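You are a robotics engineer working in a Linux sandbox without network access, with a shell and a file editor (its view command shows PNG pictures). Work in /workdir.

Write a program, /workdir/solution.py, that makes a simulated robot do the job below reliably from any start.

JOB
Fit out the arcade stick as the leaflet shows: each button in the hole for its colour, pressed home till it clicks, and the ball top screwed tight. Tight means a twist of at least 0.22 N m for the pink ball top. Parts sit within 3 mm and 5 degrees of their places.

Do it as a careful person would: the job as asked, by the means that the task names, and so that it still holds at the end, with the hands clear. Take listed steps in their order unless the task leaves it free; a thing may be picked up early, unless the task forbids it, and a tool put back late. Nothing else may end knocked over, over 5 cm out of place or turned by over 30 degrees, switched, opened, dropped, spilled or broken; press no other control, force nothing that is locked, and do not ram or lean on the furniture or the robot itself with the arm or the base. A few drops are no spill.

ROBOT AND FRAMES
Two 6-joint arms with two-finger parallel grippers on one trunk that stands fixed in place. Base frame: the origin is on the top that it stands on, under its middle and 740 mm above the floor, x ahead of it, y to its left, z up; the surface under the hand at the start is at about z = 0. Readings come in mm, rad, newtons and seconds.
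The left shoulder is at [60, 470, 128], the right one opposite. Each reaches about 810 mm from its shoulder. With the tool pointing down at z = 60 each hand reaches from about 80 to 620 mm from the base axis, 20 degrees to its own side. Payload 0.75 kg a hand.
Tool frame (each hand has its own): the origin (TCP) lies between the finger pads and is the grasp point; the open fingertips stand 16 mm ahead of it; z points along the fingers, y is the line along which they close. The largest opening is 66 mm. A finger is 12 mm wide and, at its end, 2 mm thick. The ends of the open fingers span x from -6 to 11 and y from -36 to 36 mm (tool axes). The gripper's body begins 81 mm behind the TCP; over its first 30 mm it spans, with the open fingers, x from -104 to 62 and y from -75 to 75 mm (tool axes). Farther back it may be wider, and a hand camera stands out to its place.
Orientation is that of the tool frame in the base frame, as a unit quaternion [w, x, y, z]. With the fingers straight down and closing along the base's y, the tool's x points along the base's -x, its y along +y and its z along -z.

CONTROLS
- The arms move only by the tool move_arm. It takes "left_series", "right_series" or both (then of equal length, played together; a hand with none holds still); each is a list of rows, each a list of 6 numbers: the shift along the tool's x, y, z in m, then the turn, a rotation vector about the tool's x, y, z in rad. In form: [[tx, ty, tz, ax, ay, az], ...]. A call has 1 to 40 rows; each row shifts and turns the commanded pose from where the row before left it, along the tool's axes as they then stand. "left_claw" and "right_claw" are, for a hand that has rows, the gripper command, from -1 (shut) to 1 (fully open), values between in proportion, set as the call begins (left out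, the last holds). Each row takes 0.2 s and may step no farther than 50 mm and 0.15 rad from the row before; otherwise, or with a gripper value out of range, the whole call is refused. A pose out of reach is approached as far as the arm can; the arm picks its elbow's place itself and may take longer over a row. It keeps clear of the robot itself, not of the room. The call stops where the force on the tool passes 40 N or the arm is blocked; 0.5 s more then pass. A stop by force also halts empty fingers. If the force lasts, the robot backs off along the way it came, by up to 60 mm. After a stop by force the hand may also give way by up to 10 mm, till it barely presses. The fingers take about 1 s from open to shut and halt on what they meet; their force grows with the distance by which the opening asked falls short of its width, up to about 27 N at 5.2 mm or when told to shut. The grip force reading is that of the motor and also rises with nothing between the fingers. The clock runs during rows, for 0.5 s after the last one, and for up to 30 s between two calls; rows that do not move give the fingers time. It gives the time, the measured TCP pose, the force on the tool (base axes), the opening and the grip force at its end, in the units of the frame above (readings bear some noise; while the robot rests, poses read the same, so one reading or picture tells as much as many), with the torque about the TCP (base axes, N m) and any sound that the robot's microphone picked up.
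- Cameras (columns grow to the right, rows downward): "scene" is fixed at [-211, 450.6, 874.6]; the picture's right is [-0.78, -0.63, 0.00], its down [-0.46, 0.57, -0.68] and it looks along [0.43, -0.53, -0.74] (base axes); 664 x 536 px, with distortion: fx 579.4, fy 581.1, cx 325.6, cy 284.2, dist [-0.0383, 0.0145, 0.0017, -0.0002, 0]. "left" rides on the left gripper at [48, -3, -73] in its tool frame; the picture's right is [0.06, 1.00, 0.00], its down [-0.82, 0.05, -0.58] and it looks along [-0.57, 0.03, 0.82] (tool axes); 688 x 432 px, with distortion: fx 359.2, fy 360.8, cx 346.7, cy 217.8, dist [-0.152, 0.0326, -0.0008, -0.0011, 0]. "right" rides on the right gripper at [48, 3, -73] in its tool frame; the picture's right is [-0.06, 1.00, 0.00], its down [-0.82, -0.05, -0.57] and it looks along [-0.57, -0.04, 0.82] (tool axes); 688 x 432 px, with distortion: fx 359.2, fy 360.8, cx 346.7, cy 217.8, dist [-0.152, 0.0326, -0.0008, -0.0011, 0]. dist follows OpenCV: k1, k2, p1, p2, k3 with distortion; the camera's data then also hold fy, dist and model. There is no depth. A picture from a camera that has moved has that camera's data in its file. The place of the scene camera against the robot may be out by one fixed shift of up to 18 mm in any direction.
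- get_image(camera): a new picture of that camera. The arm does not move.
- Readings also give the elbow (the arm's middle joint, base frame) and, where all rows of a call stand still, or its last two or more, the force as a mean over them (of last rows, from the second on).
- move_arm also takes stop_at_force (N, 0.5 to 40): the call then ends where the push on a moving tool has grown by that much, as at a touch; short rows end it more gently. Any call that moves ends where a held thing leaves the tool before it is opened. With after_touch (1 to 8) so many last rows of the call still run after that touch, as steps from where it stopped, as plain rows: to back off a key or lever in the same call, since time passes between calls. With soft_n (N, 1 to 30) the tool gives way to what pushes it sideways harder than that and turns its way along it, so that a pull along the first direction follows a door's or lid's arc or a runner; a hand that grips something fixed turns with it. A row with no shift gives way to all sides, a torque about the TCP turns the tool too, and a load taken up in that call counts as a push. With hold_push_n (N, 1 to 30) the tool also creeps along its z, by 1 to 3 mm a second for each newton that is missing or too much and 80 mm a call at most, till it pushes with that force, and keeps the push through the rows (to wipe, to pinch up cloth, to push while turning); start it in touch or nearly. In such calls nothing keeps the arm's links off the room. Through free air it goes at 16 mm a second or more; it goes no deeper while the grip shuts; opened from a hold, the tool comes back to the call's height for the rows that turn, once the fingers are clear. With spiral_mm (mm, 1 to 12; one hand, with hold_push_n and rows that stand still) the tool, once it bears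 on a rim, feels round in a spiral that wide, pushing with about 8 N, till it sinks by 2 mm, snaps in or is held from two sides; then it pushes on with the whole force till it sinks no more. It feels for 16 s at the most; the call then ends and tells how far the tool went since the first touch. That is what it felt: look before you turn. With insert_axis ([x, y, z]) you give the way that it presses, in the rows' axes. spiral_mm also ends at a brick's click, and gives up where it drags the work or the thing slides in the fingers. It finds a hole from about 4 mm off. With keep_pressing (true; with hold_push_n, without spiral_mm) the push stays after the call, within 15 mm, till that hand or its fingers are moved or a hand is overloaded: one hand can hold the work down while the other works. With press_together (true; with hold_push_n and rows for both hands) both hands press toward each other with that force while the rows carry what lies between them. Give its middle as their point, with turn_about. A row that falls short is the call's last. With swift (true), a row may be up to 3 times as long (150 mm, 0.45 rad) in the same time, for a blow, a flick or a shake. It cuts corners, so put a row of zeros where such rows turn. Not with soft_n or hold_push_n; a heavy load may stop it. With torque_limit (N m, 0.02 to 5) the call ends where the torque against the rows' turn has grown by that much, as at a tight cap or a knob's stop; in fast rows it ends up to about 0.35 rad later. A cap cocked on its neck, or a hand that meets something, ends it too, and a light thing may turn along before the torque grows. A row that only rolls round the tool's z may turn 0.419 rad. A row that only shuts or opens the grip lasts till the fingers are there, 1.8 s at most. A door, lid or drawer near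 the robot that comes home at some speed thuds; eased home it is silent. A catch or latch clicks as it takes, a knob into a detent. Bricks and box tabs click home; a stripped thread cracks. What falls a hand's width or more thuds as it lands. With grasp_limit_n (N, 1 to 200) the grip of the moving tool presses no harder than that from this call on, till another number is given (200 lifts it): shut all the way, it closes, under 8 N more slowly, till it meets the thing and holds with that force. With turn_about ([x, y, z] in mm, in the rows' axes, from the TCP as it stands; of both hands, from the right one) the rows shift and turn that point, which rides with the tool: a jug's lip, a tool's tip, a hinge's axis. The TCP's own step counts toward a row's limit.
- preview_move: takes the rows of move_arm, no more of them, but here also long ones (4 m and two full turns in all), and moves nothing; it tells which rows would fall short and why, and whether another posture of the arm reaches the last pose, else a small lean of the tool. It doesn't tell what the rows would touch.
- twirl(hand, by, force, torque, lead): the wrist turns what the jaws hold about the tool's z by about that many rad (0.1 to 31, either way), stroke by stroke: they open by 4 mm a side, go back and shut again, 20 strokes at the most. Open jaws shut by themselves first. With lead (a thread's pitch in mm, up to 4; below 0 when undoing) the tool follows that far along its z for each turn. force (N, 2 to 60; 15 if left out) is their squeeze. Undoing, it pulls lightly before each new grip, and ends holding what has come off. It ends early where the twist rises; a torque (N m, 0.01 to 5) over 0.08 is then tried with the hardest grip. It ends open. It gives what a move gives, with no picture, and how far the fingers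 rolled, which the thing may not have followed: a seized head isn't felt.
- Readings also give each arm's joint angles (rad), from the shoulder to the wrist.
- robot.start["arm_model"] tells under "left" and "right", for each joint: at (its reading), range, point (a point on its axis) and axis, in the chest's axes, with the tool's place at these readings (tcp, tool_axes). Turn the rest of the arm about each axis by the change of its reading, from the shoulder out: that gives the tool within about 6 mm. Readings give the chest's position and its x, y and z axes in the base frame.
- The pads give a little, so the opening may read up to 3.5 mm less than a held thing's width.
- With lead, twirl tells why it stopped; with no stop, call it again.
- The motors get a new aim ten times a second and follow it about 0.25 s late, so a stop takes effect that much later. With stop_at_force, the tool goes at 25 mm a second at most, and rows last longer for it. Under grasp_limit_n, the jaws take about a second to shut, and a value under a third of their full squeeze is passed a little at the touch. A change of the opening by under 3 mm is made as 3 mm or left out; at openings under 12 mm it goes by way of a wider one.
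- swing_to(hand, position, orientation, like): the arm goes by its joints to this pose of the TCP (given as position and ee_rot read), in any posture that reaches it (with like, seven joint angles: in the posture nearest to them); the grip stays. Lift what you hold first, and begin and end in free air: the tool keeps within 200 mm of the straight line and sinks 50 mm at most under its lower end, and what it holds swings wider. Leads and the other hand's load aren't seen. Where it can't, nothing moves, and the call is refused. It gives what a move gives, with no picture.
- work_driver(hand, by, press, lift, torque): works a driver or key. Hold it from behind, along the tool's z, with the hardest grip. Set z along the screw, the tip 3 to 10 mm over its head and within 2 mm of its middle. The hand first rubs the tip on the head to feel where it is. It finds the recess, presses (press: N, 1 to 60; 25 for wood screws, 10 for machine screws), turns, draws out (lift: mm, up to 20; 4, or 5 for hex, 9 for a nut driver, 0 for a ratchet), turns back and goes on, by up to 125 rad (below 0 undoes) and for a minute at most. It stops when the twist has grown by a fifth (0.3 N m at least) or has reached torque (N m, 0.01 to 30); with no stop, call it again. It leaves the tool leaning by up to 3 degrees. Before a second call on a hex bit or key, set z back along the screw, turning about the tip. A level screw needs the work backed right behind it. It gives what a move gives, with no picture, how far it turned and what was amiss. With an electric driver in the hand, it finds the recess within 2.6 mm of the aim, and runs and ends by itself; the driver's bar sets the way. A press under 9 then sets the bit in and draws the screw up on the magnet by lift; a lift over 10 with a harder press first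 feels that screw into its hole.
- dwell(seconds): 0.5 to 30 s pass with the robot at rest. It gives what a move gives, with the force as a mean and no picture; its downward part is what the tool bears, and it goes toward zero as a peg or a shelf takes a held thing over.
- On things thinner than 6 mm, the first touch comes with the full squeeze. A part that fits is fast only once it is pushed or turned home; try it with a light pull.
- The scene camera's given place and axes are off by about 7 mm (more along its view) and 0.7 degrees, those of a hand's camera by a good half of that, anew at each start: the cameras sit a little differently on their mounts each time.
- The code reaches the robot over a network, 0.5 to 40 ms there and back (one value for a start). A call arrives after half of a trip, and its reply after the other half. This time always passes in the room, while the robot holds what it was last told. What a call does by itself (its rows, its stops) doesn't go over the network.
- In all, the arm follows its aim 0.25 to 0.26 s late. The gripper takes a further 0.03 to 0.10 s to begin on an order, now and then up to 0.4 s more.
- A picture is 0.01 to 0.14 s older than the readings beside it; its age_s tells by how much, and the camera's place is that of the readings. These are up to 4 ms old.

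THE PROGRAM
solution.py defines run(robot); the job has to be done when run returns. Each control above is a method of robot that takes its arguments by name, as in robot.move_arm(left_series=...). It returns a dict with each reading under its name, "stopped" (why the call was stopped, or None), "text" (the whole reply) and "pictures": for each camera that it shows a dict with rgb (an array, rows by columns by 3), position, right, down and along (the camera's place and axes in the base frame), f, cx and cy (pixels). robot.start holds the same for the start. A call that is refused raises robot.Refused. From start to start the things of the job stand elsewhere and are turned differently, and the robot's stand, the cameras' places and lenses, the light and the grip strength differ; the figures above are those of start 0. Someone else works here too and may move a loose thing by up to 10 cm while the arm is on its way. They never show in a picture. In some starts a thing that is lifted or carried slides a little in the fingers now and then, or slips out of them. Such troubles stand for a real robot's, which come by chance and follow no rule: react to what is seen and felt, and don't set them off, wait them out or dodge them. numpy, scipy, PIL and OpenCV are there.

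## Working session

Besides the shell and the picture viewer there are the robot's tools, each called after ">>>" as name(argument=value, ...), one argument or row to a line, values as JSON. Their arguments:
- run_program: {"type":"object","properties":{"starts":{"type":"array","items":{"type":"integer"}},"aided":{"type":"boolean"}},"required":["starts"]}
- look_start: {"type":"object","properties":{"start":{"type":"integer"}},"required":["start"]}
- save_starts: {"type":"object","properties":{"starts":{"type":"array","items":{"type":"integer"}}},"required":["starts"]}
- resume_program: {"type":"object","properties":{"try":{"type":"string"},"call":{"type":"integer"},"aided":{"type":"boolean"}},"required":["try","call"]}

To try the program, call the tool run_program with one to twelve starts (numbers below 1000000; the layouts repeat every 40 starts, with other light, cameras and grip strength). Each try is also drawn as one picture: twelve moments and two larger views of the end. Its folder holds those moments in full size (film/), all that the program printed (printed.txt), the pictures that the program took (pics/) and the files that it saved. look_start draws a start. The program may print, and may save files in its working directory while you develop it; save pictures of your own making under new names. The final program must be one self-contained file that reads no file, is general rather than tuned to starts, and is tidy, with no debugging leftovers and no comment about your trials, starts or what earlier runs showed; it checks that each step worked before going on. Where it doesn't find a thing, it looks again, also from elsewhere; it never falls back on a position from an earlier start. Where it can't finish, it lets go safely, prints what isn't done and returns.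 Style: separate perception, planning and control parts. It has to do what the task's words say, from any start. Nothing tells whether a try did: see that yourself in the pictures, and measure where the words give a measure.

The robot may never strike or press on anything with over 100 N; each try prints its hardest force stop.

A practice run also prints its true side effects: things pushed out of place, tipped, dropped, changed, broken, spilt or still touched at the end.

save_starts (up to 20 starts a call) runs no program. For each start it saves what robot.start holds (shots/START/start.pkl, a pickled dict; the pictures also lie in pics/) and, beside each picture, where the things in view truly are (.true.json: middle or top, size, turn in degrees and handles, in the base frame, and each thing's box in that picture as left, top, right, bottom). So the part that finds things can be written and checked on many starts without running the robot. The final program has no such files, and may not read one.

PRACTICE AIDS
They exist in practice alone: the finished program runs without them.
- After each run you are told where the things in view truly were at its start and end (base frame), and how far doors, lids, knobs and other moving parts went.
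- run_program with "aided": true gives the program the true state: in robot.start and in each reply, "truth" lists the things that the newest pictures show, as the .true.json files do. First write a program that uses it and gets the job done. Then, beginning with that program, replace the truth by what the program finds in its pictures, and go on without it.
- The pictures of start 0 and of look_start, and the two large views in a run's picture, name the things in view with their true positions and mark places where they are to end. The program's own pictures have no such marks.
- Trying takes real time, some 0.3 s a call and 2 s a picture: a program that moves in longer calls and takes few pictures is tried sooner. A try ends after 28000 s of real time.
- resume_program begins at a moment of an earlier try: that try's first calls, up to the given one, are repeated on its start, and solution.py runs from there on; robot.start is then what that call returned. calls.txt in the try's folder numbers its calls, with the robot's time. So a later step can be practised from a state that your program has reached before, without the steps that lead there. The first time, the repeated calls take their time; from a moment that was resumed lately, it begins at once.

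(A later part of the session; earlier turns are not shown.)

```bash
cd /workdir && ls dev dev/src runs && wc -l dev/src/*.py dev/*.py && cat dev/build.py && cat dev/src/a_base.py dev/src/b_kit.py
```

```text
dev:
__pycache__
a.png
an1.py
an2.py
an3.py
b.png
ba1.pkl
ba1.py
build.py
cal1.py
col0.py
core.py
devtools.py
dims.py
dims2.py
dims3.py
e1.py
e2.py
e2b.py
e3.py
finger0.py
finger1.pkl
finger1.py
fobs.pkl
geo0.pkl
geo0.py
kin0.py
lib0.py
lp.py
reach.py
sheet.py
sheet0.png
sheet1.png
sheet2.png
sheet3.png
sheet4.png
sheet5.png
sheet6.png
src
t_cal.py
t_find.py
track0.pkl
track0.py
vis0.py
viz.py

dev/src:
a_base.py
b_kit.py
c_vision.py
d_parts.py
e_case.py
h_arm.py

runs:
002_start1
004_start0
005_start0
006_start1
007_start0
007_start4
007_start7
008_start3
009_start3
010_start3
011_start3
012_start3
012_start5
013_start0
   160 dev/src/a_base.py
    80 dev/src/b_kit.py
   203 dev/src/c_vision.py
   144 dev/src/d_parts.py
   175 dev/src/e_case.py
   171 dev/src/h_arm.py
    19 dev/an1.py
    28 dev/an2.py
    26 dev/an3.py
    26 dev/ba1.py
    12 dev/build.py
    31 dev/cal1.py
    23 dev/col0.py
   932 dev/core.py
    52 dev/devtools.py
    21 dev/dims.py
    37 dev/dims2.py
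    11 dev/dims3.py
    28 dev/e1.py
    15 dev/e2.py
     9 dev/e2b.py
    26 dev/e3.py
    30 dev/finger0.py
    59 dev/finger1.py
    84 dev/geo0.py
    33 dev/kin0.py
    38 dev/lib0.py
     5 dev/lp.py
    13 dev/reach.py
    18 dev/sheet.py
    17 dev/t_cal.py
    13 dev/t_find.py
    21 dev/track0.py
    93 dev/vis0.py
    20 dev/viz.py
  2673 total
import sys, glob, re
def core(dev=True):
    fs=sorted(glob.glob('/workdir/dev/src/*.py')); T={f.split('/')[-1][0]:open(f).read() for f in fs}
    s=T.pop('a').replace('#KIT\n',T.pop('b'))+''.join(T[k] for k in sorted(T))
    if not dev: s=''.join(l for l in s.splitlines(True) if '#DEV' not in l)
    return s
if __name__=='__main__':
    a=sys.argv[1:]
    open('/workdir/dev/core.py','w').write(core())
    if a==['final']: s=core(False).rstrip()+'\n'
    else: s=core()+open('/workdir/dev/devtools.py').read()+''.join(open(f).read() for f in a)
    compile(s,'solution.py','exec'); open('/workdir/solution.py','w').write(s)
"""Fit out the arcade stick: eleven buttons, shaft sleeve, dust washer and ball top.

Lengths are in mm and angles in rad. A pose is a 4 x 4 matrix.
The file has five parts: the kit, geometry, perception, planning and control.
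"""
import re
from dataclasses import dataclass
from functools import cached_property

import cv2
import numpy as np
from scipy.ndimage import map_coordinates
from scipy.spatial.transform import Rotation

HANDS = ("left", "right")
UP = np.array([0.0, 0.0, 1.0])

#KIT

# =====================================================================================
# Geometry
# =====================================================================================


def rot(vector):
    return cv2.Rodrigues(np.asarray(vector, float))[0]


def rotvec(matrix):
    return Rotation.from_matrix(matrix[:3, :3]).as_rotvec()


def pose(rotation=None, place=(0, 0, 0)):
    T = np.eye(4)
    if rotation is not None:
        T[:3, :3] = rotation
    T[:3, 3] = place
    return T


def inverse(T):
    return pose(T[:3, :3].T, -T[:3, :3].T @ T[:3, 3])


def carry(T, points):
    return np.asarray(points, float) @ T[:3, :3].T + T[:3, 3]


def small_pose(x):
    """The pose for a shift x[:3] and a turn x[3:]."""
    return pose(rot(x[3:]), x[:3])


def six(T):
    """The inverse of small_pose."""
    return np.r_[T[:3, 3], rotvec(T)]


def shifted(T, by):
    return pose(T[:3, :3], T[:3, 3] + by)


def norm(v):
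    return float(np.linalg.norm(v))


def unit(v):
    v = np.asarray(v, float)
    return v / np.maximum(np.linalg.norm(v, axis=-1, keepdims=True), 1e-12)


def turn_onto(a, b):
    """The smallest rotation that takes direction a to direction b."""
    axis = np.cross(a, b)
    if norm(axis) < 1e-9:
        axis = np.cross(a, [0.6, 0.8, 0.0])
    return rot(unit(axis) * angle_between(a, b))


def angle_between(a, b):
    return float(np.arctan2(norm(np.cross(a, b)), np.dot(a, b)))


def wrap(angle):
    return (angle + np.pi) % (2 * np.pi) - np.pi


def circle(count):
    a = np.linspace(0, 2 * np.pi, count, endpoint=False)
    return np.c_[np.cos(a), np.sin(a), np.zeros(count)]


def bearing(yaw):
    return np.array([np.cos(yaw), np.sin(yaw), 0.0])


def pointing_down(yaw, lean=0.0):
    """Tool axes: fingers down, the camera facing yaw, the fingertips leaning that way."""
    return rot([0, 0, yaw]) @ rot([0, -lean, 0]) @ np.diag([-1.0, 1.0, -1.0])


class Chain:
    """Kinematics of one arm, in the six joints that move."""

    def __init__(self, model, chest):
        self.used = [j for j, axis in enumerate(model["axis"]) if any(axis)]
        self.home = np.array(model["at"])[self.used]
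        self.limits = np.array(model["range"])[self.used]
        self.axes = unit(np.array(model["axis"])[self.used])
        self.points = np.array(model["point"])[self.used] + chest
        axes = Rotation.from_matrix(np.array(model["tool_axes"]).T).as_matrix()
        self.tool = pose(axes, np.array(model["tcp"]) + chest)
        self.shoulder = self.points[1]
        self.span = norm(self.points[2] - self.points[1]) + norm(self.points[4] - self.points[2])
        self.hand_length = norm(self.tool[:3, 3] - self.points[4])

    def frames(self, q):
        T, frames = np.eye(4), []
        for axis, point, change in zip(self.axes, self.points, q - self.home):
            R = rot(axis * change)
            T = T @ pose(R, point - R @ point)
            frames.append(T)
        return frames

    def forward(self, q):
        return self.frames(q)[-1] @ self.tool

    def jacobian(self, q):
        frames = self.frames(q)
        tcp = (frames[-1] @ self.tool)[:3, 3]
        axes = np.array([T[:3, :3] @ a for T, a in zip(frames, self.axes)])
        points = np.array([carry(T, p) for T, p in zip(frames, self.points)])
        return np.vstack([np.cross(axes, tcp - points).T, axes.T])

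    def solve(self, target, seed):
        """Joint angles near seed that give the target pose, or come nearest to it."""
        q = np.array(seed, float)
        scale = np.array([1, 1, 1, 200, 200, 200.0])
        for _ in range(60):
            T = self.forward(q)
            error = scale * np.r_[target[:3, 3] - T[:3, 3], rotvec(target[:3, :3] @ T[:3, :3].T)]
            if norm(error) < 0.003:
                break
            J = self.jacobian(q) * scale[:, None]
            step = np.linalg.solve(J.T @ J + np.eye(6) * (1 + norm(error)), J.T @ error)
            q += step * min(1.0, 0.3 / np.abs(step).max())
        return q

    def wrist(self, T):
        return T[:3, 3] - self.hand_length * T[:3, 2]

    def stretch(self, T):
        """The share of its full length that the arm needs for tool pose T."""
        return norm(self.wrist(T) - self.shoulder) / self.span

    def outward(self, point):
        """The yaw from the shoulder to a point."""
        return float(np.arctan2(point[1] - self.shoulder[1], point[0] - self.shoulder[0]))


# =====================================================================================
# The kit
# =====================================================================================

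# The case's frame lies in the middle of its panel: x from the lever to the buttons, y to the back.
PANEL_HEIGHT = 54.0
PANEL_HALF = np.array([129.0, 95.0])
HOLES = np.array([[25, 66, 11.85], [62, 66, 11.85], [99, 66, 11.85],
                  [-12, -4, 14.85], [25, 9, 14.85], [62, 9, 14.85], [99, 2, 14.85],
                  [-12, -44, 14.85], [25, -31, 14.85], [62, -31, 14.85], [99, -38, 14.85]])
HOLE_PLACES = HOLES * [1, 1, 0]
SHAFT = np.array([-85.0, -8.1, 0.0])
RING_RADIUS = 37.3
STRIPES = (-68.5, -75.4, -81.8)
TRAY_HEIGHT = 4.0
PEG_HEIGHT = 16.0  # the washer waits on a peg
BUTTON_DEPTH = 20.0  # of a seated button's foot under the panel


@dataclass(eq=False)
class Shape:
    """A turned part. Its frame lies in the middle of its foot, with z along its axis."""
    profile: np.ndarray  # radius and height, from the foot's middle round to the top's middle
    rim: float  # the height of the widest circle that shows from above
    grip: tuple = ()  # the height at which it is gripped, and x and z of that point in the tool frame
    marks: tuple = ()  # radius and height of circles on top that are dark within
    dome: float = np.inf  # above this height its outline does not show clearly

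    @property
    def radius(self):
        return self.profile[:, 0].max()

    @property
    def height(self):
        return self.profile[-1, 1]


def button_shape(body, flange, plunger):
    profile = [(0, 0), (body - 1, 0), (body, 1.8), (body, 22), (flange, 22), (flange, 22.1), (flange - 1.5, 23.5),
               (plunger, 23.5), (plunger, 25.8), (0.75 * plunger, 27.2), (0, 28)]
    return Shape(np.array(profile), 22.0, (21.5, 3.0, 10.0), ((plunger + 0.7, 23.5),), 23.7)


def ball_shape(radius, middle):
    latitude = np.linspace(-np.arcsin(middle / radius), np.pi / 2, 14)
    outline = np.c_[radius * np.cos(latitude), middle + radius * np.sin(latitude)]
    return Shape(np.vstack([(0, 0), outline]), middle, (middle, 0.0, 7.0))


LARGE_BUTTON = button_shape(14.8, 16.7, 12.35)
SMALL_BUTTON = button_shape(11.75, 13.65, 9.25)
SLEEVE = Shape(np.array([(0, 0), (6.4, 0), (6.4, 25), (0, 25)]), 25.0, (18.0, 3.0, 9.0), ((4.6, 25.0),))
WASHER = Shape(np.array([(0, 0), (17, 0), (19, 2), (0, 2.0)]), 2.0, (1.0, 3.3, 13.0), ((7.0, 2.0),))
BALL = ball_shape(17.55, 15.5)
BARE_SHAFT = Shape(np.array([(0, 0), (4.5, 0), (4.5, 24), (3, 25), (3, 35), (0, 35.0)]), 24.0)


@dataclass(eq=False)
class Kind:
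    name: str
    shape: Shape
    hue: tuple  # the ranges of its colour: hue in degrees, saturation and brightness from 0 to 1
    saturation: tuple = (0.2, 1.0)
    brightness: tuple = (0.15, 1.0)


RED = Kind("red button", LARGE_BUTTON, (-14, 16))
YELLOW = Kind("yellow button", LARGE_BUTTON, (36, 75), (0.15, 1.0))
GREEN = Kind("green button", LARGE_BUTTON, (105, 160), (0.25, 1.0))
BLUE = Kind("blue button", LARGE_BUTTON, (205, 235), (0.3, 1.0))
WHITE = Kind("small white button", SMALL_BUTTON, (0, 360), (0.0, 0.22), (0.4, 1.0))
ORANGE = Kind("small orange button", SMALL_BUTTON, (12, 50), (0.25, 1.0))
SHAFT_SLEEVE = Kind("shaft sleeve", SLEEVE, (0, 360), (0.0, 1.0), (0.0, 0.22))
DUST_WASHER = Kind("dust washer", WASHER, (-65, -10), (0.08, 1.0))
BALL_TOP = Kind("ball top", BALL, (-60, -12), (0.15, 1.0))
KINDS = (RED, YELLOW, GREEN, BLUE, WHITE, ORANGE, SHAFT_SLEEVE, DUST_WASHER, BALL_TOP)

# The leaflet's steps in their order: each part with its hole, or None for the shaft.
LEAFLET = ((WHITE, 0), (ORANGE, 1), (WHITE, 2), (RED, 3), (YELLOW, 4), (GREEN, 5), (BLUE, 6), (YELLOW, 7), (BLUE, 8),
           (RED, 9), (GREEN, 10), (SHAFT_SLEEVE, None), (DUST_WASHER, None), (BALL_TOP, None))
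```

```bash
cd /workdir && cat dev/src/c_vision.py dev/src/d_parts.py
```

```text
# =====================================================================================
# Perception
# =====================================================================================

# Where each hand's camera is meant to sit on its tool.
MOUNT = {"left": pose(rot(np.radians([-28.05, -26.42, 83.62])), [47.62, -2.88, -72.27]),
         "right": pose(rot(np.radians([-26.88, -28.51, 90.21])), [47.73, 2.89, -72.64])}

# Corners of a finger's outline in the tool frame, y from its inner face.
FINGER_FAR_ROOT = np.array([-27.36, 7.11, -54.5])
FINGER_FAR_TIP = np.array([-1.55, -0.10, 16.15])
FINGER_NEAR_TIP = np.array([8.10, -0.07, 16.05])
FINGER_OUTER_TIP = np.array([8.06, 2.50, 16.05])
FINGER_OUTER_ROOT = np.array([19.67, 26.05, -40.2])


class Picture:
    """One camera picture with its lens model."""

    def __init__(self, data):
        self.rgb = np.asarray(data["rgb"])
        self.height, self.width = self.rgb.shape[:2]
        self.focal = np.array([data["f"], data.get("fy", data["f"])], float)
        self.centre = np.array([data["cx"], data["cy"]], float)
        self.dist = np.array(data.get("dist", np.zeros(5)), float)
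        axes = np.array([data["right"], data["down"], data["along"]]).T
        self.read_pose = pose(Rotation.from_matrix(axes).as_matrix(), data["position"])
        self.smooth = cv2.GaussianBlur(self.rgb.astype(np.float32), (0, 0), 0.7)
        self.grey = self.smooth.mean(axis=2)
        self.blueness = self.smooth[..., 2] - self.smooth[..., :2].mean(axis=2)

    @cached_property
    def edge_field(self):
        """Per pixel a complex number: its angle is twice that of the edge's normal, its size at most 1."""
        tone = cv2.GaussianBlur(np.sqrt(self.smooth + 4), (0, 0), 0.9)
        slope = cv2.Sobel(tone, -1, 1, 0, scale=1 / 8) + 1j * cv2.Sobel(tone, -1, 0, 1, scale=1 / 8)
        field = (slope ** 2).mean(axis=2)
        return field / (np.abs(field) + 0.12 ** 2)

    def project(self, points):
        """Pixels of points that are given in the camera's frame."""
        depth = np.maximum(points[..., 2], 1.0)
        x, y = points[..., 0] / depth, points[..., 1] / depth
        r = np.minimum(x * x + y * y, 2.5)
        k1, k2, p1, p2 = self.dist[:4]
        k = 1 + k1 * r + k2 * r * r
        u = x * k + 2 * p1 * x * y + p2 * (r + 2 * x * x)
        v = y * k + p1 * (r + 2 * y * y) + 2 * p2 * x * y
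        return np.stack([u, v], axis=-1) * self.focal + self.centre

    def rays(self, pixels):
        """Unit directions, in the camera's frame, through pixels."""
        flat = (np.asarray(pixels, float).reshape(-1, 1, 2) - self.centre) / self.focal
        flat = cv2.undistortPointsIter(flat, np.eye(3), self.dist, None, None, (3, 40, 1e-8))
        return unit(np.c_[flat[:, 0], np.ones(len(flat))])

    def shows(self, pixels, margin=2.0):
        return ((pixels[..., 0] > margin) & (pixels[..., 0] < self.width - 1 - margin)
                & (pixels[..., 1] > margin) & (pixels[..., 1] < self.height - 1 - margin))

    def lookup(self, plane, pixels):
        """The plane's values at the nearest pixels."""
        i = np.clip(np.round(pixels), 0, [self.width - 1, self.height - 1]).astype(int)
        return plane[i[..., 1], i[..., 0]]

    def blank(self):
        return np.zeros((self.height, self.width), np.uint8)


def sample(plane, pixels):
    return map_coordinates(plane, [pixels[..., 1], pixels[..., 0]], order=1, mode="nearest")


def grown(mask, by):
    return cv2.dilate(mask.astype(np.uint8), np.ones((2 * by + 1, 2 * by + 1), np.uint8)) > 0


def scan_lines(pixels, normals, reach):
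    """Offsets, a quarter pixel apart, and the pixels at them across an outline."""
    offsets = np.arange(-reach - 2, reach + 2.01, 0.25)
    return offsets[8:-8], pixels[:, None] + normals[:, None] * offsets[None, :, None]


def step_of(values):
    return values[:, 12:-4] - values[:, 4:-12]


def ridge_of(values):
    return values[:, 8:-8] - 0.5 * (values[:, 16:] + values[:, :-16])


def peak_of(response, offsets):
    """Offset and height of each row's peak; the height is 0 where it lies at the row's end."""
    best, height = response.argmax(axis=1), response.max(axis=1)
    near = np.abs(np.arange(len(offsets))[None] - best[:, None]) <= 6
    weight = np.clip(response - 0.6 * height[:, None], 0, None) * near
    inner = (best > 0) & (best < len(offsets) - 1)
    return weight @ offsets / np.maximum(weight.sum(axis=1), 1e-9), height * inner


@dataclass
class Edges:
    """Points of a model's outline with the pixels where the picture shows them."""
    points: np.ndarray
    pixels: np.ndarray
    normals: np.ndarray
    sought: int

    @staticmethod
    def joined(some):
        return Edges(*(np.vstack([getattr(e, name) for e in some]) for name in ("points", "pixels", "normals")),
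                     sum(e.sought for e in some))

    def misfit(self, picture, to_camera):
        return ((picture.project(carry(to_camera, self.points)) - self.pixels) * self.normals).sum(axis=1)


def outline_in(picture, to_camera, points, tangents):
    """Pixels and picture normals of model points, and which of them lie in the picture."""
    seen = carry(to_camera, points)
    pixels = picture.project(seen)
    along = unit(picture.project(carry(to_camera, points + 0.01 * tangents)) - pixels)
    inside = picture.shows(pixels, 4) & (unit(seen)[:, 2] > 0.55)
    return pixels, np.c_[along[:, 1], -along[:, 0]], inside


def fit_to_edges(picture, place, find_edges, start, covariance, reaches, noise=0.5):
    """Fit the numbers x, known as start +- covariance, so that the model at place(x) lies on its edges.

    Returns x, its covariance, the number of edge points that agree and the number looked for.
    """
    x, prior = np.array(start, float), np.linalg.inv(covariance)
    information, agreeing, sought = prior, 0, 0
    nudges = 1e-5 * np.eye(6)
    for reach in reaches:
        edges = find_edges(place(x), reach)
        if len(edges.points) < 6:
            return np.array(start, float), covariance, 0, edges.sought
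        back = inverse(place(x))
        H = np.array([six(back @ place(x + d)) for d in 1e-5 * np.eye(len(x))]).T / 1e-5
        for _ in range(4):
            T = place(x)
            misfit = edges.misfit(picture, T)
            J = np.array([edges.misfit(picture, T @ small_pose(d)) - misfit for d in nudges]).T / 1e-5 @ H
            weight = 1 / (1 + (misfit / max(0.5, reach / 4)) ** 2) / max(noise, reach / 4) ** 2
            information = prior + J.T @ (J * weight[:, None])
            x = x - np.linalg.solve(information, J.T @ (weight * misfit) + prior @ (x - start))
        agreeing, sought = int((np.abs(edges.misfit(picture, place(x))) < 1.0).sum()), edges.sought
    return x, np.linalg.inv(information), agreeing, sought


# ---- the robot's own fingers --------------------------------------------------------


def finger_outline(gap):
    """Points and tangents of the straight edges of both fingers, in the tool frame."""
    lines = ((FINGER_OUTER_TIP, FINGER_OUTER_ROOT, 18), (FINGER_FAR_TIP, FINGER_NEAR_TIP, 8),
             (FINGER_FAR_ROOT, FINGER_FAR_TIP, 18))
    points, tangents = [], []
    for side in (1, -1):
        for a, b, count in lines:
            share = np.linspace(0.12, 0.88, count)[:, None]
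            points.append((a + share * (b - a) + [0, gap / 2, 0]) * [1, side, 1])
            tangents.append(np.tile(unit(b - a) * [side, 1, side], (count, 1)))
    return np.vstack(points), np.vstack(tangents)


def finger_edges(picture, gap, to_camera, reach):
    points, tangents = finger_outline(gap)
    pixels, normals, inside = outline_in(picture, to_camera, points, tangents)
    offsets, lines = scan_lines(pixels, normals, reach)
    offset, height = peak_of(step_of(sample(picture.grey, lines)), offsets)
    ok = inside & (height > 12)
    return Edges(points[ok], (pixels + offset[:, None] * normals)[ok], normals[ok], int(inside.sum()))


def rough_mount_shift(picture, hand, gap):
    """Search widely for the shift of the camera on its mount that puts the fingers where they show."""
    points, tangents = finger_outline(gap)
    to_camera = inverse(MOUNT[hand])
    normals = outline_in(picture, to_camera, points, tangents)[1]
    across = np.arange(-10, 10.1, 0.8)
    grid = np.stack(np.meshgrid(across, across, np.arange(-10, 10.1, 2.0)), axis=-1).reshape(-1, 3)
    pixels = picture.project(carry(to_camera, points)[None] - grid[:, None])
    shade = np.log(picture.grey + 10)
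    contrast = sample(shade, pixels + 3 * normals) - sample(shade, pixels - 3 * normals)
    return MOUNT[hand][:3, :3] @ grid[np.clip(contrast, -0.6, 0.6).sum(axis=1).argmax()]


def finger_mask(picture, gap, to_camera, margin=5):
    """The pixels that the fingers and their carriages may cover."""
    mask = picture.blank()
    corners = np.array([FINGER_FAR_ROOT, FINGER_FAR_TIP, FINGER_NEAR_TIP, FINGER_OUTER_TIP, FINGER_OUTER_ROOT])
    for side in (1, -1):
        c = (corners + [0, gap / 2, 0]) * [1, side, 1]
        line = picture.project(carry(to_camera, np.vstack([np.linspace(a, b, 10) for a, b in zip(c, c[1:])])))
        edge, below = picture.width / 2 + side * picture.width, 2 * picture.height
        knuckle = line[-1, 1] - (0 if gap > 50 else 35)
        rest = [[line[-1, 0], knuckle], [edge, knuckle], [edge, below], [line[0, 0], below]]
        cv2.fillPoly(mask, [np.vstack([line, rest]).round().astype(np.int32)], 1)
    return grown(mask, margin)


# ---- the parts ----------------------------------------------------------------------


def contour(shape, eye, count=56):
    """The outline and marks of a shape as seen from eye, in the shape's frame.

    Returns points, their tangents, and which of them lie on marks.
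    """
    profile, ring = shape.profile, circle(count)
    face = unit(np.diff(profile, axis=0) @ [[0, -1], [1, 0]])
    lift = face[:, 1] * (eye[2] - profile[:-1, 1]) - face[:, 0] * profile[:-1, 0]
    facing = np.outer(face[:, 0], ring @ eye) + lift[:, None] > 0
    rows = []
    for k in range(1, len(profile) - 1):
        if face[k - 1, 0] * face[k, 1] > face[k - 1, 1] * face[k, 0]:
            rows += [(profile[k, 0] * a + profile[k, 1] * UP, [a[1], -a[0], 0], False)
                     for a in ring[facing[k - 1] != facing[k]]]
    for k in np.flatnonzero(np.abs(lift) < face[:, 0] * norm(eye[:2])):
        spread, side = np.arccos(-lift[k] / (face[k, 0] * norm(eye[:2]))), profile[k + 1] - profile[k]
        stations = int(norm(side) / 2.5)
        for a in (bearing(np.arctan2(eye[1], eye[0]) + way * spread) for way in (-1, 1)):
            for radius, height in profile[k] + (np.arange(stations)[:, None] + 0.5) / max(stations, 1) * side:
                rows.append((radius * a + height * UP, unit(side[0] * a + side[1] * UP), False))
    for radius, height in shape.marks:
        rows += [(radius * a + height * UP, [a[1], -a[0], 0], True) for a in ring[::2]]
    points, tangents, marked = (np.array(column) for column in zip(*rows))
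    reach = np.arange(1.0, 45.0)
    ray = points[:, None] + unit(eye - points)[:, None] * reach[:, None]
    width = np.interp(ray[..., 2], profile[:, 1] + 1e-6 * np.arange(len(profile)), profile[:, 0], 0, 0)
    clear = (np.hypot(ray[..., 0], ray[..., 1]) > width - 0.25).all(axis=1) & (points[:, 2] < shape.dome)
    return points[clear], tangents[clear], marked[clear]


def part_edges(picture, shape, hidden, to_camera, reach, above=-1.0, count=56):
    """The shape's edges in the picture, of its points that lie higher than above."""
    points, tangents, marked = contour(shape, inverse(to_camera)[:3, 3], count)
    pixels, normals, inside = outline_in(picture, to_camera, points, tangents)
    inside &= ~picture.lookup(hidden, pixels) & (points[:, 2] > above)
    offsets, lines = scan_lines(pixels, normals, reach)
    values = np.array([sample(picture.smooth[..., k], lines) for k in range(3)])
    steps = np.array([step_of(v) for v in values]) / np.sqrt(values.mean(axis=(0, 2)) + 4)[:, None]
    shade = steps.mean(axis=0)
    change = np.sqrt(shade ** 2 + 3 * ((steps - shade) ** 2).mean(axis=0))
    response = np.where(marked[:, None], shade, change)
    offset, height = peak_of(response * (1 - 0.35 * (offsets / reach) ** 2), offsets)
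    ok = inside & (height > 0.45)
    return Edges(points[ok], (pixels + offset[:, None] * normals)[ok], normals[ok], int(inside.sum()))


def silhouette(picture, shape, to_camera, above=0.0):
    """The pixels that a shape may cover, from the height above upwards."""
    rings = [circle(20) * (radius + 1.5) + max(height, above) * UP for radius, height in shape.profile]
    seen = carry(to_camera, np.vstack(rings))
    mask = picture.blank()
    if unit(seen)[:, 2].max() > 0.55:
        cv2.fillConvexPoly(mask, cv2.convexHull(picture.project(seen).round().astype(np.int32)), 1)
    return mask > 0


def fit_part(picture, shape, hidden, guess, spread, reaches, above=-1.0):
    """Fit a part, guessed in the camera's frame, that may shift and tilt about its rim by the five spreads.

    Returns its pose and the share of its outline that agrees with the picture.
    """
    pivot = pose(None, shape.rim * UP)

    def place(x):
        return guess @ pivot @ small_pose(np.r_[x, 0]) @ inverse(pivot)

    x, _, agreeing, sought = fit_to_edges(picture, place, lambda T, r: part_edges(picture, shape, hidden, T, r, above),
                                          np.zeros(5), np.diag(spread) ** 2, reaches)
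    return place(x), agreeing / max(sought, 36)


def has_colour(kind, rgb):
    hue, saturation, brightness = cv2.cvtColor(np.float32(rgb).reshape(1, -1, 3) / 255, cv2.COLOR_RGB2HSV)[0].T
    return (((hue - kind.hue[0]) % 360 <= kind.hue[1] - kind.hue[0])
            & (saturation >= kind.saturation[0]) & (saturation <= kind.saturation[1])
            & (brightness >= kind.brightness[0]) & (brightness <= kind.brightness[1]))


def colour_shares(picture, kind, to_camera, middles, radius):
    """The share of a small circle round each of these points that has the kind's colour."""
    pixels = picture.project(carry(to_camera, middles[:, None] + radius * circle(8)))
    return has_colour(kind, picture.lookup(picture.smooth, pixels)).reshape(-1, 8).mean(axis=1)


def rim_scores(picture, shape, hidden, to_camera, middles):
    """How well a circle of the shape's size round each of these points follows the picture's edges."""
    seen, ring = carry(to_camera, middles), circle(24) * shape.radius
    if shape is BALL:
        across = unit(np.cross(seen, [0, 1, 0]))
        offsets = ring[:, :1] * across[:, None] + ring[:, 1:2] * np.cross(unit(seen), across)[:, None]
    else:
        offsets = ring @ to_camera[:3, :3].T
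    pixels = picture.project(seen[:, None] + offsets)
    tangent = unit(np.roll(pixels, 1, axis=1) - np.roll(pixels, -1, axis=1)) @ [1, 1j]
    shown = picture.shows(pixels) & ~picture.lookup(hidden, pixels)
    agreement = -(picture.lookup(picture.edge_field, pixels) * np.conj(tangent) ** 2).real
    return (agreement * shown).sum(axis=1) / np.maximum(shown.sum(axis=1), 18)


@dataclass(eq=False)
class Part:
    """A loose part, with its pose in the base frame."""
    kind: Kind
    pose: np.ndarray
    quality: float = 0.0

    @property
    def foot(self):
        return self.pose[:3, 3]

    @property
    def middle(self):
        return carry(self.pose, self.kind.shape.height / 2 * UP)


def find_standing(picture, camera, hidden, kind, feet):
    """The parts of a kind that stand upright at about one of these places."""
    shape, to_camera, found = kind.shape, inverse(camera), []
    middles = feet + shape.rim * UP
    seen = carry(to_camera, middles)
    pixels = picture.project(seen)
    middles = middles[picture.shows(pixels) & (unit(seen)[:, 2] > 0.6) & ~picture.lookup(hidden, pixels)]
    if len(middles):
        middles = middles[colour_shares(picture, kind, to_camera, middles, 0.55 * shape.radius) > 0.5]
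    scores = rim_scores(picture, shape, hidden, to_camera, middles) if len(middles) else np.zeros(0)
    for _ in range(5):
        if not (scores > 0.35).any():
            break
        middle, score = middles[scores.argmax()], scores.max()
        scores = np.where(np.linalg.norm((middles - middle)[:, :2], axis=1) < 1.5 * shape.radius, 0, scores)
        guess = to_camera @ pose(None, middle - shape.rim * UP)
        fitted, quality = fit_part(picture, shape, hidden, guess, (3, 3, 1.5, 0.01, 0.01), (4, 3, 2, 2))
        part = Part(kind, camera @ fitted, quality)
        core = colour_shares(picture, kind, to_camera, carry(part.pose, [shape.rim * UP]), 0.18 * shape.radius)[0]
        TRIED.append((kind.name, part.foot, score, quality, core)) #DEV
        if quality > 0.6 and (core < 0.5) == (shape is WASHER):
            found.append(part)
    return found


TRIED = [] #DEV
```

```bash
cd /workdir && cat dev/src/e_case.py dev/src/h_arm.py
```

```text
# ---- the case -----------------------------------------------------------------------


def panel_likeness(picture):
    """1 where a pixel has the panel's dark blue, 0 where it has not."""
    red, green, blue = cv2.split(cv2.GaussianBlur(picture.smooth, (0, 0), 0.8) + 6)
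    blueish, reddish = np.log(blue / green), np.abs(np.log(red / green))
    return (np.clip((blueish - 0.1) / 0.12, 0, 1) * np.clip((0.9 - blueish) / 0.15, 0, 1)
            * np.clip((0.3 - reddish) / 0.1, 0, 1)).astype(np.float32)


def search_case(picture, camera, centre, radius, hidden=None, cell=3.0):
    """Match the panel's pattern to the picture as seen from above. Returns score and (x, y, yaw)."""
    border = int(190 / cell)
    steps = np.arange(-border - int(radius / cell), border + int(radius / cell) + 1) * cell
    x, y = np.meshgrid(centre[0] + steps, centre[1] + steps)
    seen = carry(inverse(camera), np.stack([x, y, np.full(x.shape, PANEL_HEIGHT)], axis=-1))
    pixels = picture.project(seen)
    known = picture.shows(pixels) & (unit(seen)[..., 2] > 0.55)
    if hidden is not None:
        known &= ~picture.lookup(hidden, pixels)
    top = ((sample(panel_likeness(picture), pixels) - 0.5) * known).astype(np.float32)
    gx, gy = np.meshgrid(*[np.arange(-border, border + 1) * cell] * 2)
    best = (-1.0, None)
    for yaw in np.radians(np.arange(0, 360, 3)):
        u, v = gx * np.cos(yaw) + gy * np.sin(yaw), gy * np.cos(yaw) - gx * np.sin(yaw)
        beyond = np.maximum(np.abs(u) - PANEL_HALF[0], np.abs(v) - PANEL_HALF[1])
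        pattern = np.select([beyond < 0, beyond < 18], [1, -1], 0).astype(np.float32)
        for hx, hy, hole_radius in HOLES:
            pattern[np.hypot(u - hx, v - hy) < hole_radius] = -3
        scores = cv2.matchTemplate(top, pattern, cv2.TM_CCORR) * 2 / np.abs(pattern).sum()
        _, score, _, (i, j) = cv2.minMaxLoc(scores)
        if score > best[0]:
            best = (score, np.array([x[0, i + border], y[j + border, 0], wrap(yaw)]))
    return best


def case_marks(open_holes):
    """Points and tangents of the open holes' rims and of the white lines, and which are lines."""
    rims = [HOLE_PLACES[k] + HOLES[k, 2] * circle(32) for k in open_holes]
    along = np.linspace(-112, 112, 32)
    lines = [SHAFT + RING_RADIUS * circle(64)] + [np.c_[along, np.full(32, y), np.zeros(32)] for y in STRIPES]
    tangents = [np.cross(circle(32), UP)] * len(rims) + [np.cross(circle(64), UP), np.tile([1.0, 0, 0], (96, 1))]
    points = np.vstack(rims + lines)
    return points, np.vstack(tangents), np.arange(len(points)) >= 32 * len(rims)


def case_edges(picture, seated, hidden, to_camera, reach):
    """The edges of the panel's holes and lines, and of the buttons that are seated in it."""
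    points, tangents, is_line = case_marks([k for k in range(len(HOLES)) if k not in seated])
    pixels, normals, inside = outline_in(picture, to_camera, points, tangents)
    inside &= ~picture.lookup(hidden, pixels)
    offsets, lines = scan_lines(pixels, normals, reach)
    response = np.where(is_line[:, None], 0.5 * ridge_of(sample(picture.grey, lines)),
                        step_of(sample(picture.blueness, lines)))
    offset, height = peak_of(response, offsets)
    found = pixels + offset[:, None] * normals
    ok = inside & (height > 4) & picture.shows(found) & ~picture.lookup(hidden, found)
    edges = [Edges(points[ok], found[ok], normals[ok], int(inside.sum()))]
    for hole, kind in seated.items():
        foot = HOLE_PLACES[hole] - BUTTON_DEPTH * UP
        edges.append(part_edges(picture, kind.shape, hidden, to_camera @ pose(None, foot), reach, BUTTON_DEPTH, 28))
        edges[-1].points += foot
    return Edges.joined(edges)


# ---- calibration --------------------------------------------------------------------


class Calibration:
    """A Kalman filter for the place of the case and for the errors in each arm's readings.

    Per arm it holds joint offsets, the camera's error on its mount, sag that grows with reach,
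    and some play that is forgotten as the hand moves on.
    """

    CASE = slice(0, 3)
    CASE_SPREAD = np.array([25.0, 25.0, 0.1])
    PLAY_SPREAD = np.array([0.35, 0.35, 0.35, 0.0015, 0.0015, 0.001])
    ARM_SPREAD = np.r_[0.02, 0.015, 0.015, 0.05, 0.035, 0.06, [4.0] * 3, [0.005] * 3, 0.006, 0.006, PLAY_SPREAD]

    def __init__(self, chains):
        self.chains = chains
        size = len(self.ARM_SPREAD)
        self.block = {hand: 3 + size * k + np.arange(size) for k, hand in enumerate(HANDS)}
        self.x = np.zeros(3 + 2 * size)
        self.covariance = np.diag(np.r_[self.CASE_SPREAD, self.ARM_SPREAD, self.ARM_SPREAD] ** 2)

    def _arm(self, hand, x):
        return (self.x if x is None else x)[self.block[hand]]

    def case(self, x=None):
        cx, cy, yaw = (self.x if x is None else x)[self.CASE]
        return pose(rot([0, 0, yaw]), [cx, cy, PANEL_HEIGHT])

    def mount(self, hand, x=None):
        error = self._arm(hand, x)[6:12]
        return pose(rot(error[3:]) @ MOUNT[hand][:3, :3], MOUNT[hand][:3, 3] + error[:3])

    def joint_error(self, hand, q, x=None):
        arm, chain = self._arm(hand, x), self.chains[hand]
        reach = norm((chain.wrist(chain.forward(q)) - chain.shoulder)[:2])
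        return arm[:6] + np.r_[0, arm[12:14], 0, 0, 0] * (reach - 450) / 200

    def tool(self, hand, q, x=None):
        """The true pose of the tool when the motors read q."""
        T = self.chains[hand].forward(q + self.joint_error(hand, q, x))
        return T @ small_pose(self._arm(hand, x)[14:])

    def camera(self, hand, q, x=None):
        return self.tool(hand, q, x) @ self.mount(hand, x)

    def motors_for(self, hand, target, seed):
        """The motor readings at which the tool truly has the target pose."""
        wanted = target @ inverse(small_pose(self._arm(hand, None)[14:]))
        q = self.chains[hand].solve(wanted, seed + self.joint_error(hand, seed))
        return q - self.joint_error(hand, q - self.joint_error(hand, seed))

    def moved(self, hand, distance):
        keep = np.exp(-distance / 120.0)
        play = self.block[hand][14:]
        self.x[play] *= keep
        self.covariance[play, :] *= keep
        self.covariance[:, play] *= keep
        self.covariance[play, play] += (1 - keep ** 2) * self.PLAY_SPREAD ** 2

    def put_case(self, place):
        """Forget where the case was and start again from a rough place."""
        self.x[self.CASE] = place
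        self.covariance[self.CASE, :] = self.covariance[:, self.CASE] = 0
        self.covariance[self.CASE, self.CASE] = np.diag(self.CASE_SPREAD ** 2)

    def loosen_case(self, shift):
        """Allow for the case having slid by about so much."""
        self.covariance[self.CASE, self.CASE] += np.diag([shift, shift, shift / 100]) ** 2

    def _fit(self, picture, place, find_edges, start, reaches, least, share):
        x, covariance, agreeing, sought = fit_to_edges(picture, place, find_edges, start, self.covariance, reaches)
        self.last = (agreeing, sought) #DEV
        if agreeing < max(least, share * sought):
            return False
        self.x, self.covariance = x, (covariance + covariance.T) / 2
        return True

    def see_fingers(self, hand, picture, gap, first=False):
        """Learn the camera's place on the tool from the outline of the open fingers."""
        start = self.x.copy()
        if first:
            start[self.block[hand][6:9]] = rough_mount_shift(picture, hand, gap)
        return self._fit(picture, lambda x: inverse(self.mount(hand, x)),
                         lambda T, reach: finger_edges(picture, gap, T, reach), start, (6, 4, 3, 2), 40, 0.55)

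    def see_case(self, hand, q, picture, seated, hidden, reaches=(6, 4, 2, 2)):
        """Learn from the holes and white lines of the panel. False if they are not where expected."""
        return self._fit(picture, lambda x: inverse(self.camera(hand, q, x)) @ self.case(x),
                         lambda T, reach: case_edges(picture, seated, hidden, T, reach),
                         self.x, reaches, 30, 0.6)

    def find_case(self, hand, q, picture, seated, hidden):
        """Search the picture for the case, wherever it stands, and learn from it."""
        camera = self.camera(hand, q)
        aim = camera[:3, 3] + camera[:3, 2] * (camera[2, 3] - PANEL_HEIGHT) * 0.8
        score, place = search_case(picture, camera, aim, 200, hidden, 2.5)
        self.score = score #DEV
        if score < 0.2:
            return False
        before = self.x.copy(), self.covariance.copy()
        self.put_case(place)
        if self.see_case(hand, q, picture, seated, hidden, (12, 10, 8, 5, 3, 2, 2)):
            return True
        self.x, self.covariance = before
        return False



# =====================================================================================
# Control
# =====================================================================================

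FULL_OPENING = 66.0


class Friction:
    """Learns by how much the command has to lead each joint: a bias, plus or minus a dead band."""

    def __init__(self, chain):
        self.chain = chain
        self.x = np.tile([0.0, 1.0], (6, 1))
        self.covariance = np.tile(np.diag([0.006, 0.3]) ** 2, (6, 1, 1))

    def _usual(self, q):
        reach = norm((self.chain.wrist(self.chain.forward(q)) - self.chain.shoulder)[:2])
        middle = np.array([0, -0.026 * reach, -2.7, 0, 0, 0])
        half = np.array([3.5, 0.046 * reach, 7.2, 3.0, 6.0, 4.5])
        return middle / 1000, half / 1000

    def lead(self, q, direction):
        middle, half = self._usual(q)
        return middle + self.x[:, 0] + direction * half * self.x[:, 1]

    def doubt(self, spread):
        self.covariance[:, 0, 0] += spread ** 2

    def learn(self, q, direction, lead):
        """Take in the lead with which the joints that have a direction came to rest in free air."""
        surprise, half = lead - self.lead(q, direction), self._usual(q)[1]
        for j in np.flatnonzero(direction):
            h = np.array([1.0, direction[j] * half[j]])
            gain = self.covariance[j] @ h / (h @ self.covariance[j] @ h + 0.0015 ** 2)
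            self.x[j] += gain * surprise[j]
            self.covariance[j] -= np.outer(gain, h @ self.covariance[j])
        self.x[:, 1] = np.clip(self.x[:, 1], 0.4, 2.0)


class Arm:
    """Moves one arm to true poses, making up for the dead band that friction gives each joint."""

    def __init__(self, robot, hand, calibration):
        self.robot, self.hand, self.calibration = robot, hand, calibration
        self.chain = calibration.chains[hand]
        self.friction = Friction(self.chain)
        self.reply = robot.start
        self.q = self._joints(robot.start)
        self.command = self.chain.forward(self.q)

    # ---- readings

    def _joints(self, reply):
        w, x, y, z = reply[self.hand + "_ee_rot"]
        read = pose(Rotation.from_quat([x, y, z, w]).as_matrix(), reply[self.hand + "_position"])
        return self.chain.solve(read, np.array(reply[self.hand + "_joint angles"])[self.chain.used])

    def _arrive(self, q):
        self.calibration.moved(self.hand, 250 * norm(q - self.q))
        self.q = q

    def take(self, reply):
        self.reply = reply
        self._arrive(self._joints(reply))
        return reply

    def lose_track(self):
        """After a call in which the robot moved the command by itself."""
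        self.command = self.chain.forward(self.q)
        self.friction.x[:, 0] = 0
        self.friction.doubt(0.015)

    @property
    def tool(self):
        return self.calibration.tool(self.hand, self.q)

    @property
    def camera(self):
        return self.calibration.camera(self.hand, self.q)

    @property
    def gap(self):
        return self.reply[self.hand + "_finger_gap"]

    @property
    def force(self):
        return np.array(self.reply[self.hand + "_contact_force"])

    def picture(self):
        picture = Picture(self.robot.get_image(camera=self.hand)["pictures"][self.hand])
        self._arrive(self.chain.solve(picture.read_pose @ inverse(MOUNT[self.hand]), self.q))
        return picture

    # ---- motion

    def _path(self, target, step):
        """Motor angles along a straight line to the target pose, easing off towards its end."""
        here = self.tool
        seed = self.q.copy()
        swing = wrap(self.chain.outward(target[:3, 3]) - self.chain.outward(here[:3, 3]))
        seed[0] += swing * self.chain.axes[0, 2]
        turned = rot([0, 0, swing]) @ here[:3, :3]
        roll = rotvec(turned.T @ target[:3, :3])[2] * np.dot(self.chain.axes[5], self.chain.tool[:3, 2])
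        seed[5] = wrap(seed[5] + roll)
        end = self.calibration.motors_for(self.hand, target, seed)
        turn = max(norm(rotvec(here[:3, :3].T @ target[:3, :3])), np.abs(end - self.q).max() / 1.5)
        length = max(norm(target[:3, 3] - here[:3, 3]), turn * 320, 0.1)
        left = [0.0]
        while left[-1] < length:
            left.append(left[-1] + min(step, 1.5 + 0.8 * left[-1]))
        path = []
        for share in 1 - np.array(left[-2::-1]) / left[-1]:
            q = self.q + share * (end - self.q)
            place = here[:3, 3] + share * (target[:3, 3] - here[:3, 3])
            axes = self.calibration.tool(self.hand, q)[:3, :3]
            path.append(self.calibration.motors_for(self.hand, pose(axes, place), q))
        return path

    def _commands(self, path):
        """Joint commands that drag the joints along the path, and the way each joint goes last."""
        commands, direction, last = [], np.zeros(6), self.q.copy()
        resting = self.chain.solve(self.command, self.q) - self.q
        resting = np.clip(resting, self.friction.lead(self.q, -0.7), self.friction.lead(self.q, 0.7))
        for q in path:
            moving = (np.abs(q - last) > 0.0015) | ((q - last) * direction > 0)
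            direction = np.where(moving, np.sign(q - last), direction)
            last = np.where(moving, q, last)
            commands.append(last + np.where(direction == 0, resting, self.friction.lead(q, direction)))
        return commands, direction

    def _rows(self, goal):
        """Rows that take the command to a goal. They are rounded as the robot rounds them."""
        rows = []
        while True:
            step = six(inverse(self.command) @ goal)
            parts = max(1, np.ceil(norm(step[:3]) / 48), np.ceil(norm(step[3:]) / 0.145))
            row = np.round(step / parts / [1000, 1000, 1000, 1, 1, 1], 4)
            self.command = self.command @ small_pose(row * [1000, 1000, 1000, 1, 1, 1])
            rows.append(row.tolist())
            if parts == 1:
                return rows

    def send(self, rows, opening=None, **options):
        if opening is not None:
            options[self.hand + "_claw"] = float(np.clip(2 * opening / FULL_OPENING - 1, -1, 1))
        for first in range(0, len(rows), 40):
            reply = self.take(self.robot.move_arm(**{self.hand + "_series": rows[first:first + 40]}, **options))
            if reply["stopped"]:
                self.lose_track()
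                break
        return self.reply

    def move(self, target, step=35.0, opening=None, free=True, **options):
        """One straight move, through free air or else into a touch. Returns why it was stopped, if it was."""
        start = self.q.copy()
        commands, direction = self._commands(self._path(target, step))
        rows = [row for q in commands for row in self._rows(self.chain.forward(q))]
        stopped = self.send(rows, opening, **options)["stopped"]
        self.friction.doubt(0.0005 + 0.006 * min(norm(self.q - start), 1.0))
        self.trace.append((self.hand, start, np.array(commands), direction, self.q.copy(), self.friction.x.copy(), free and not stopped)) #DEV
        if free and not stopped:
            went = (self.q - start) * direction > 0.001
            self.friction.learn(self.q, direction * went, commands[-1] - self.q)
        return stopped

    def grip(self, opening, **options):
        return self.send([[0] * 6], opening, **options)

    trace = [] #DEV
```

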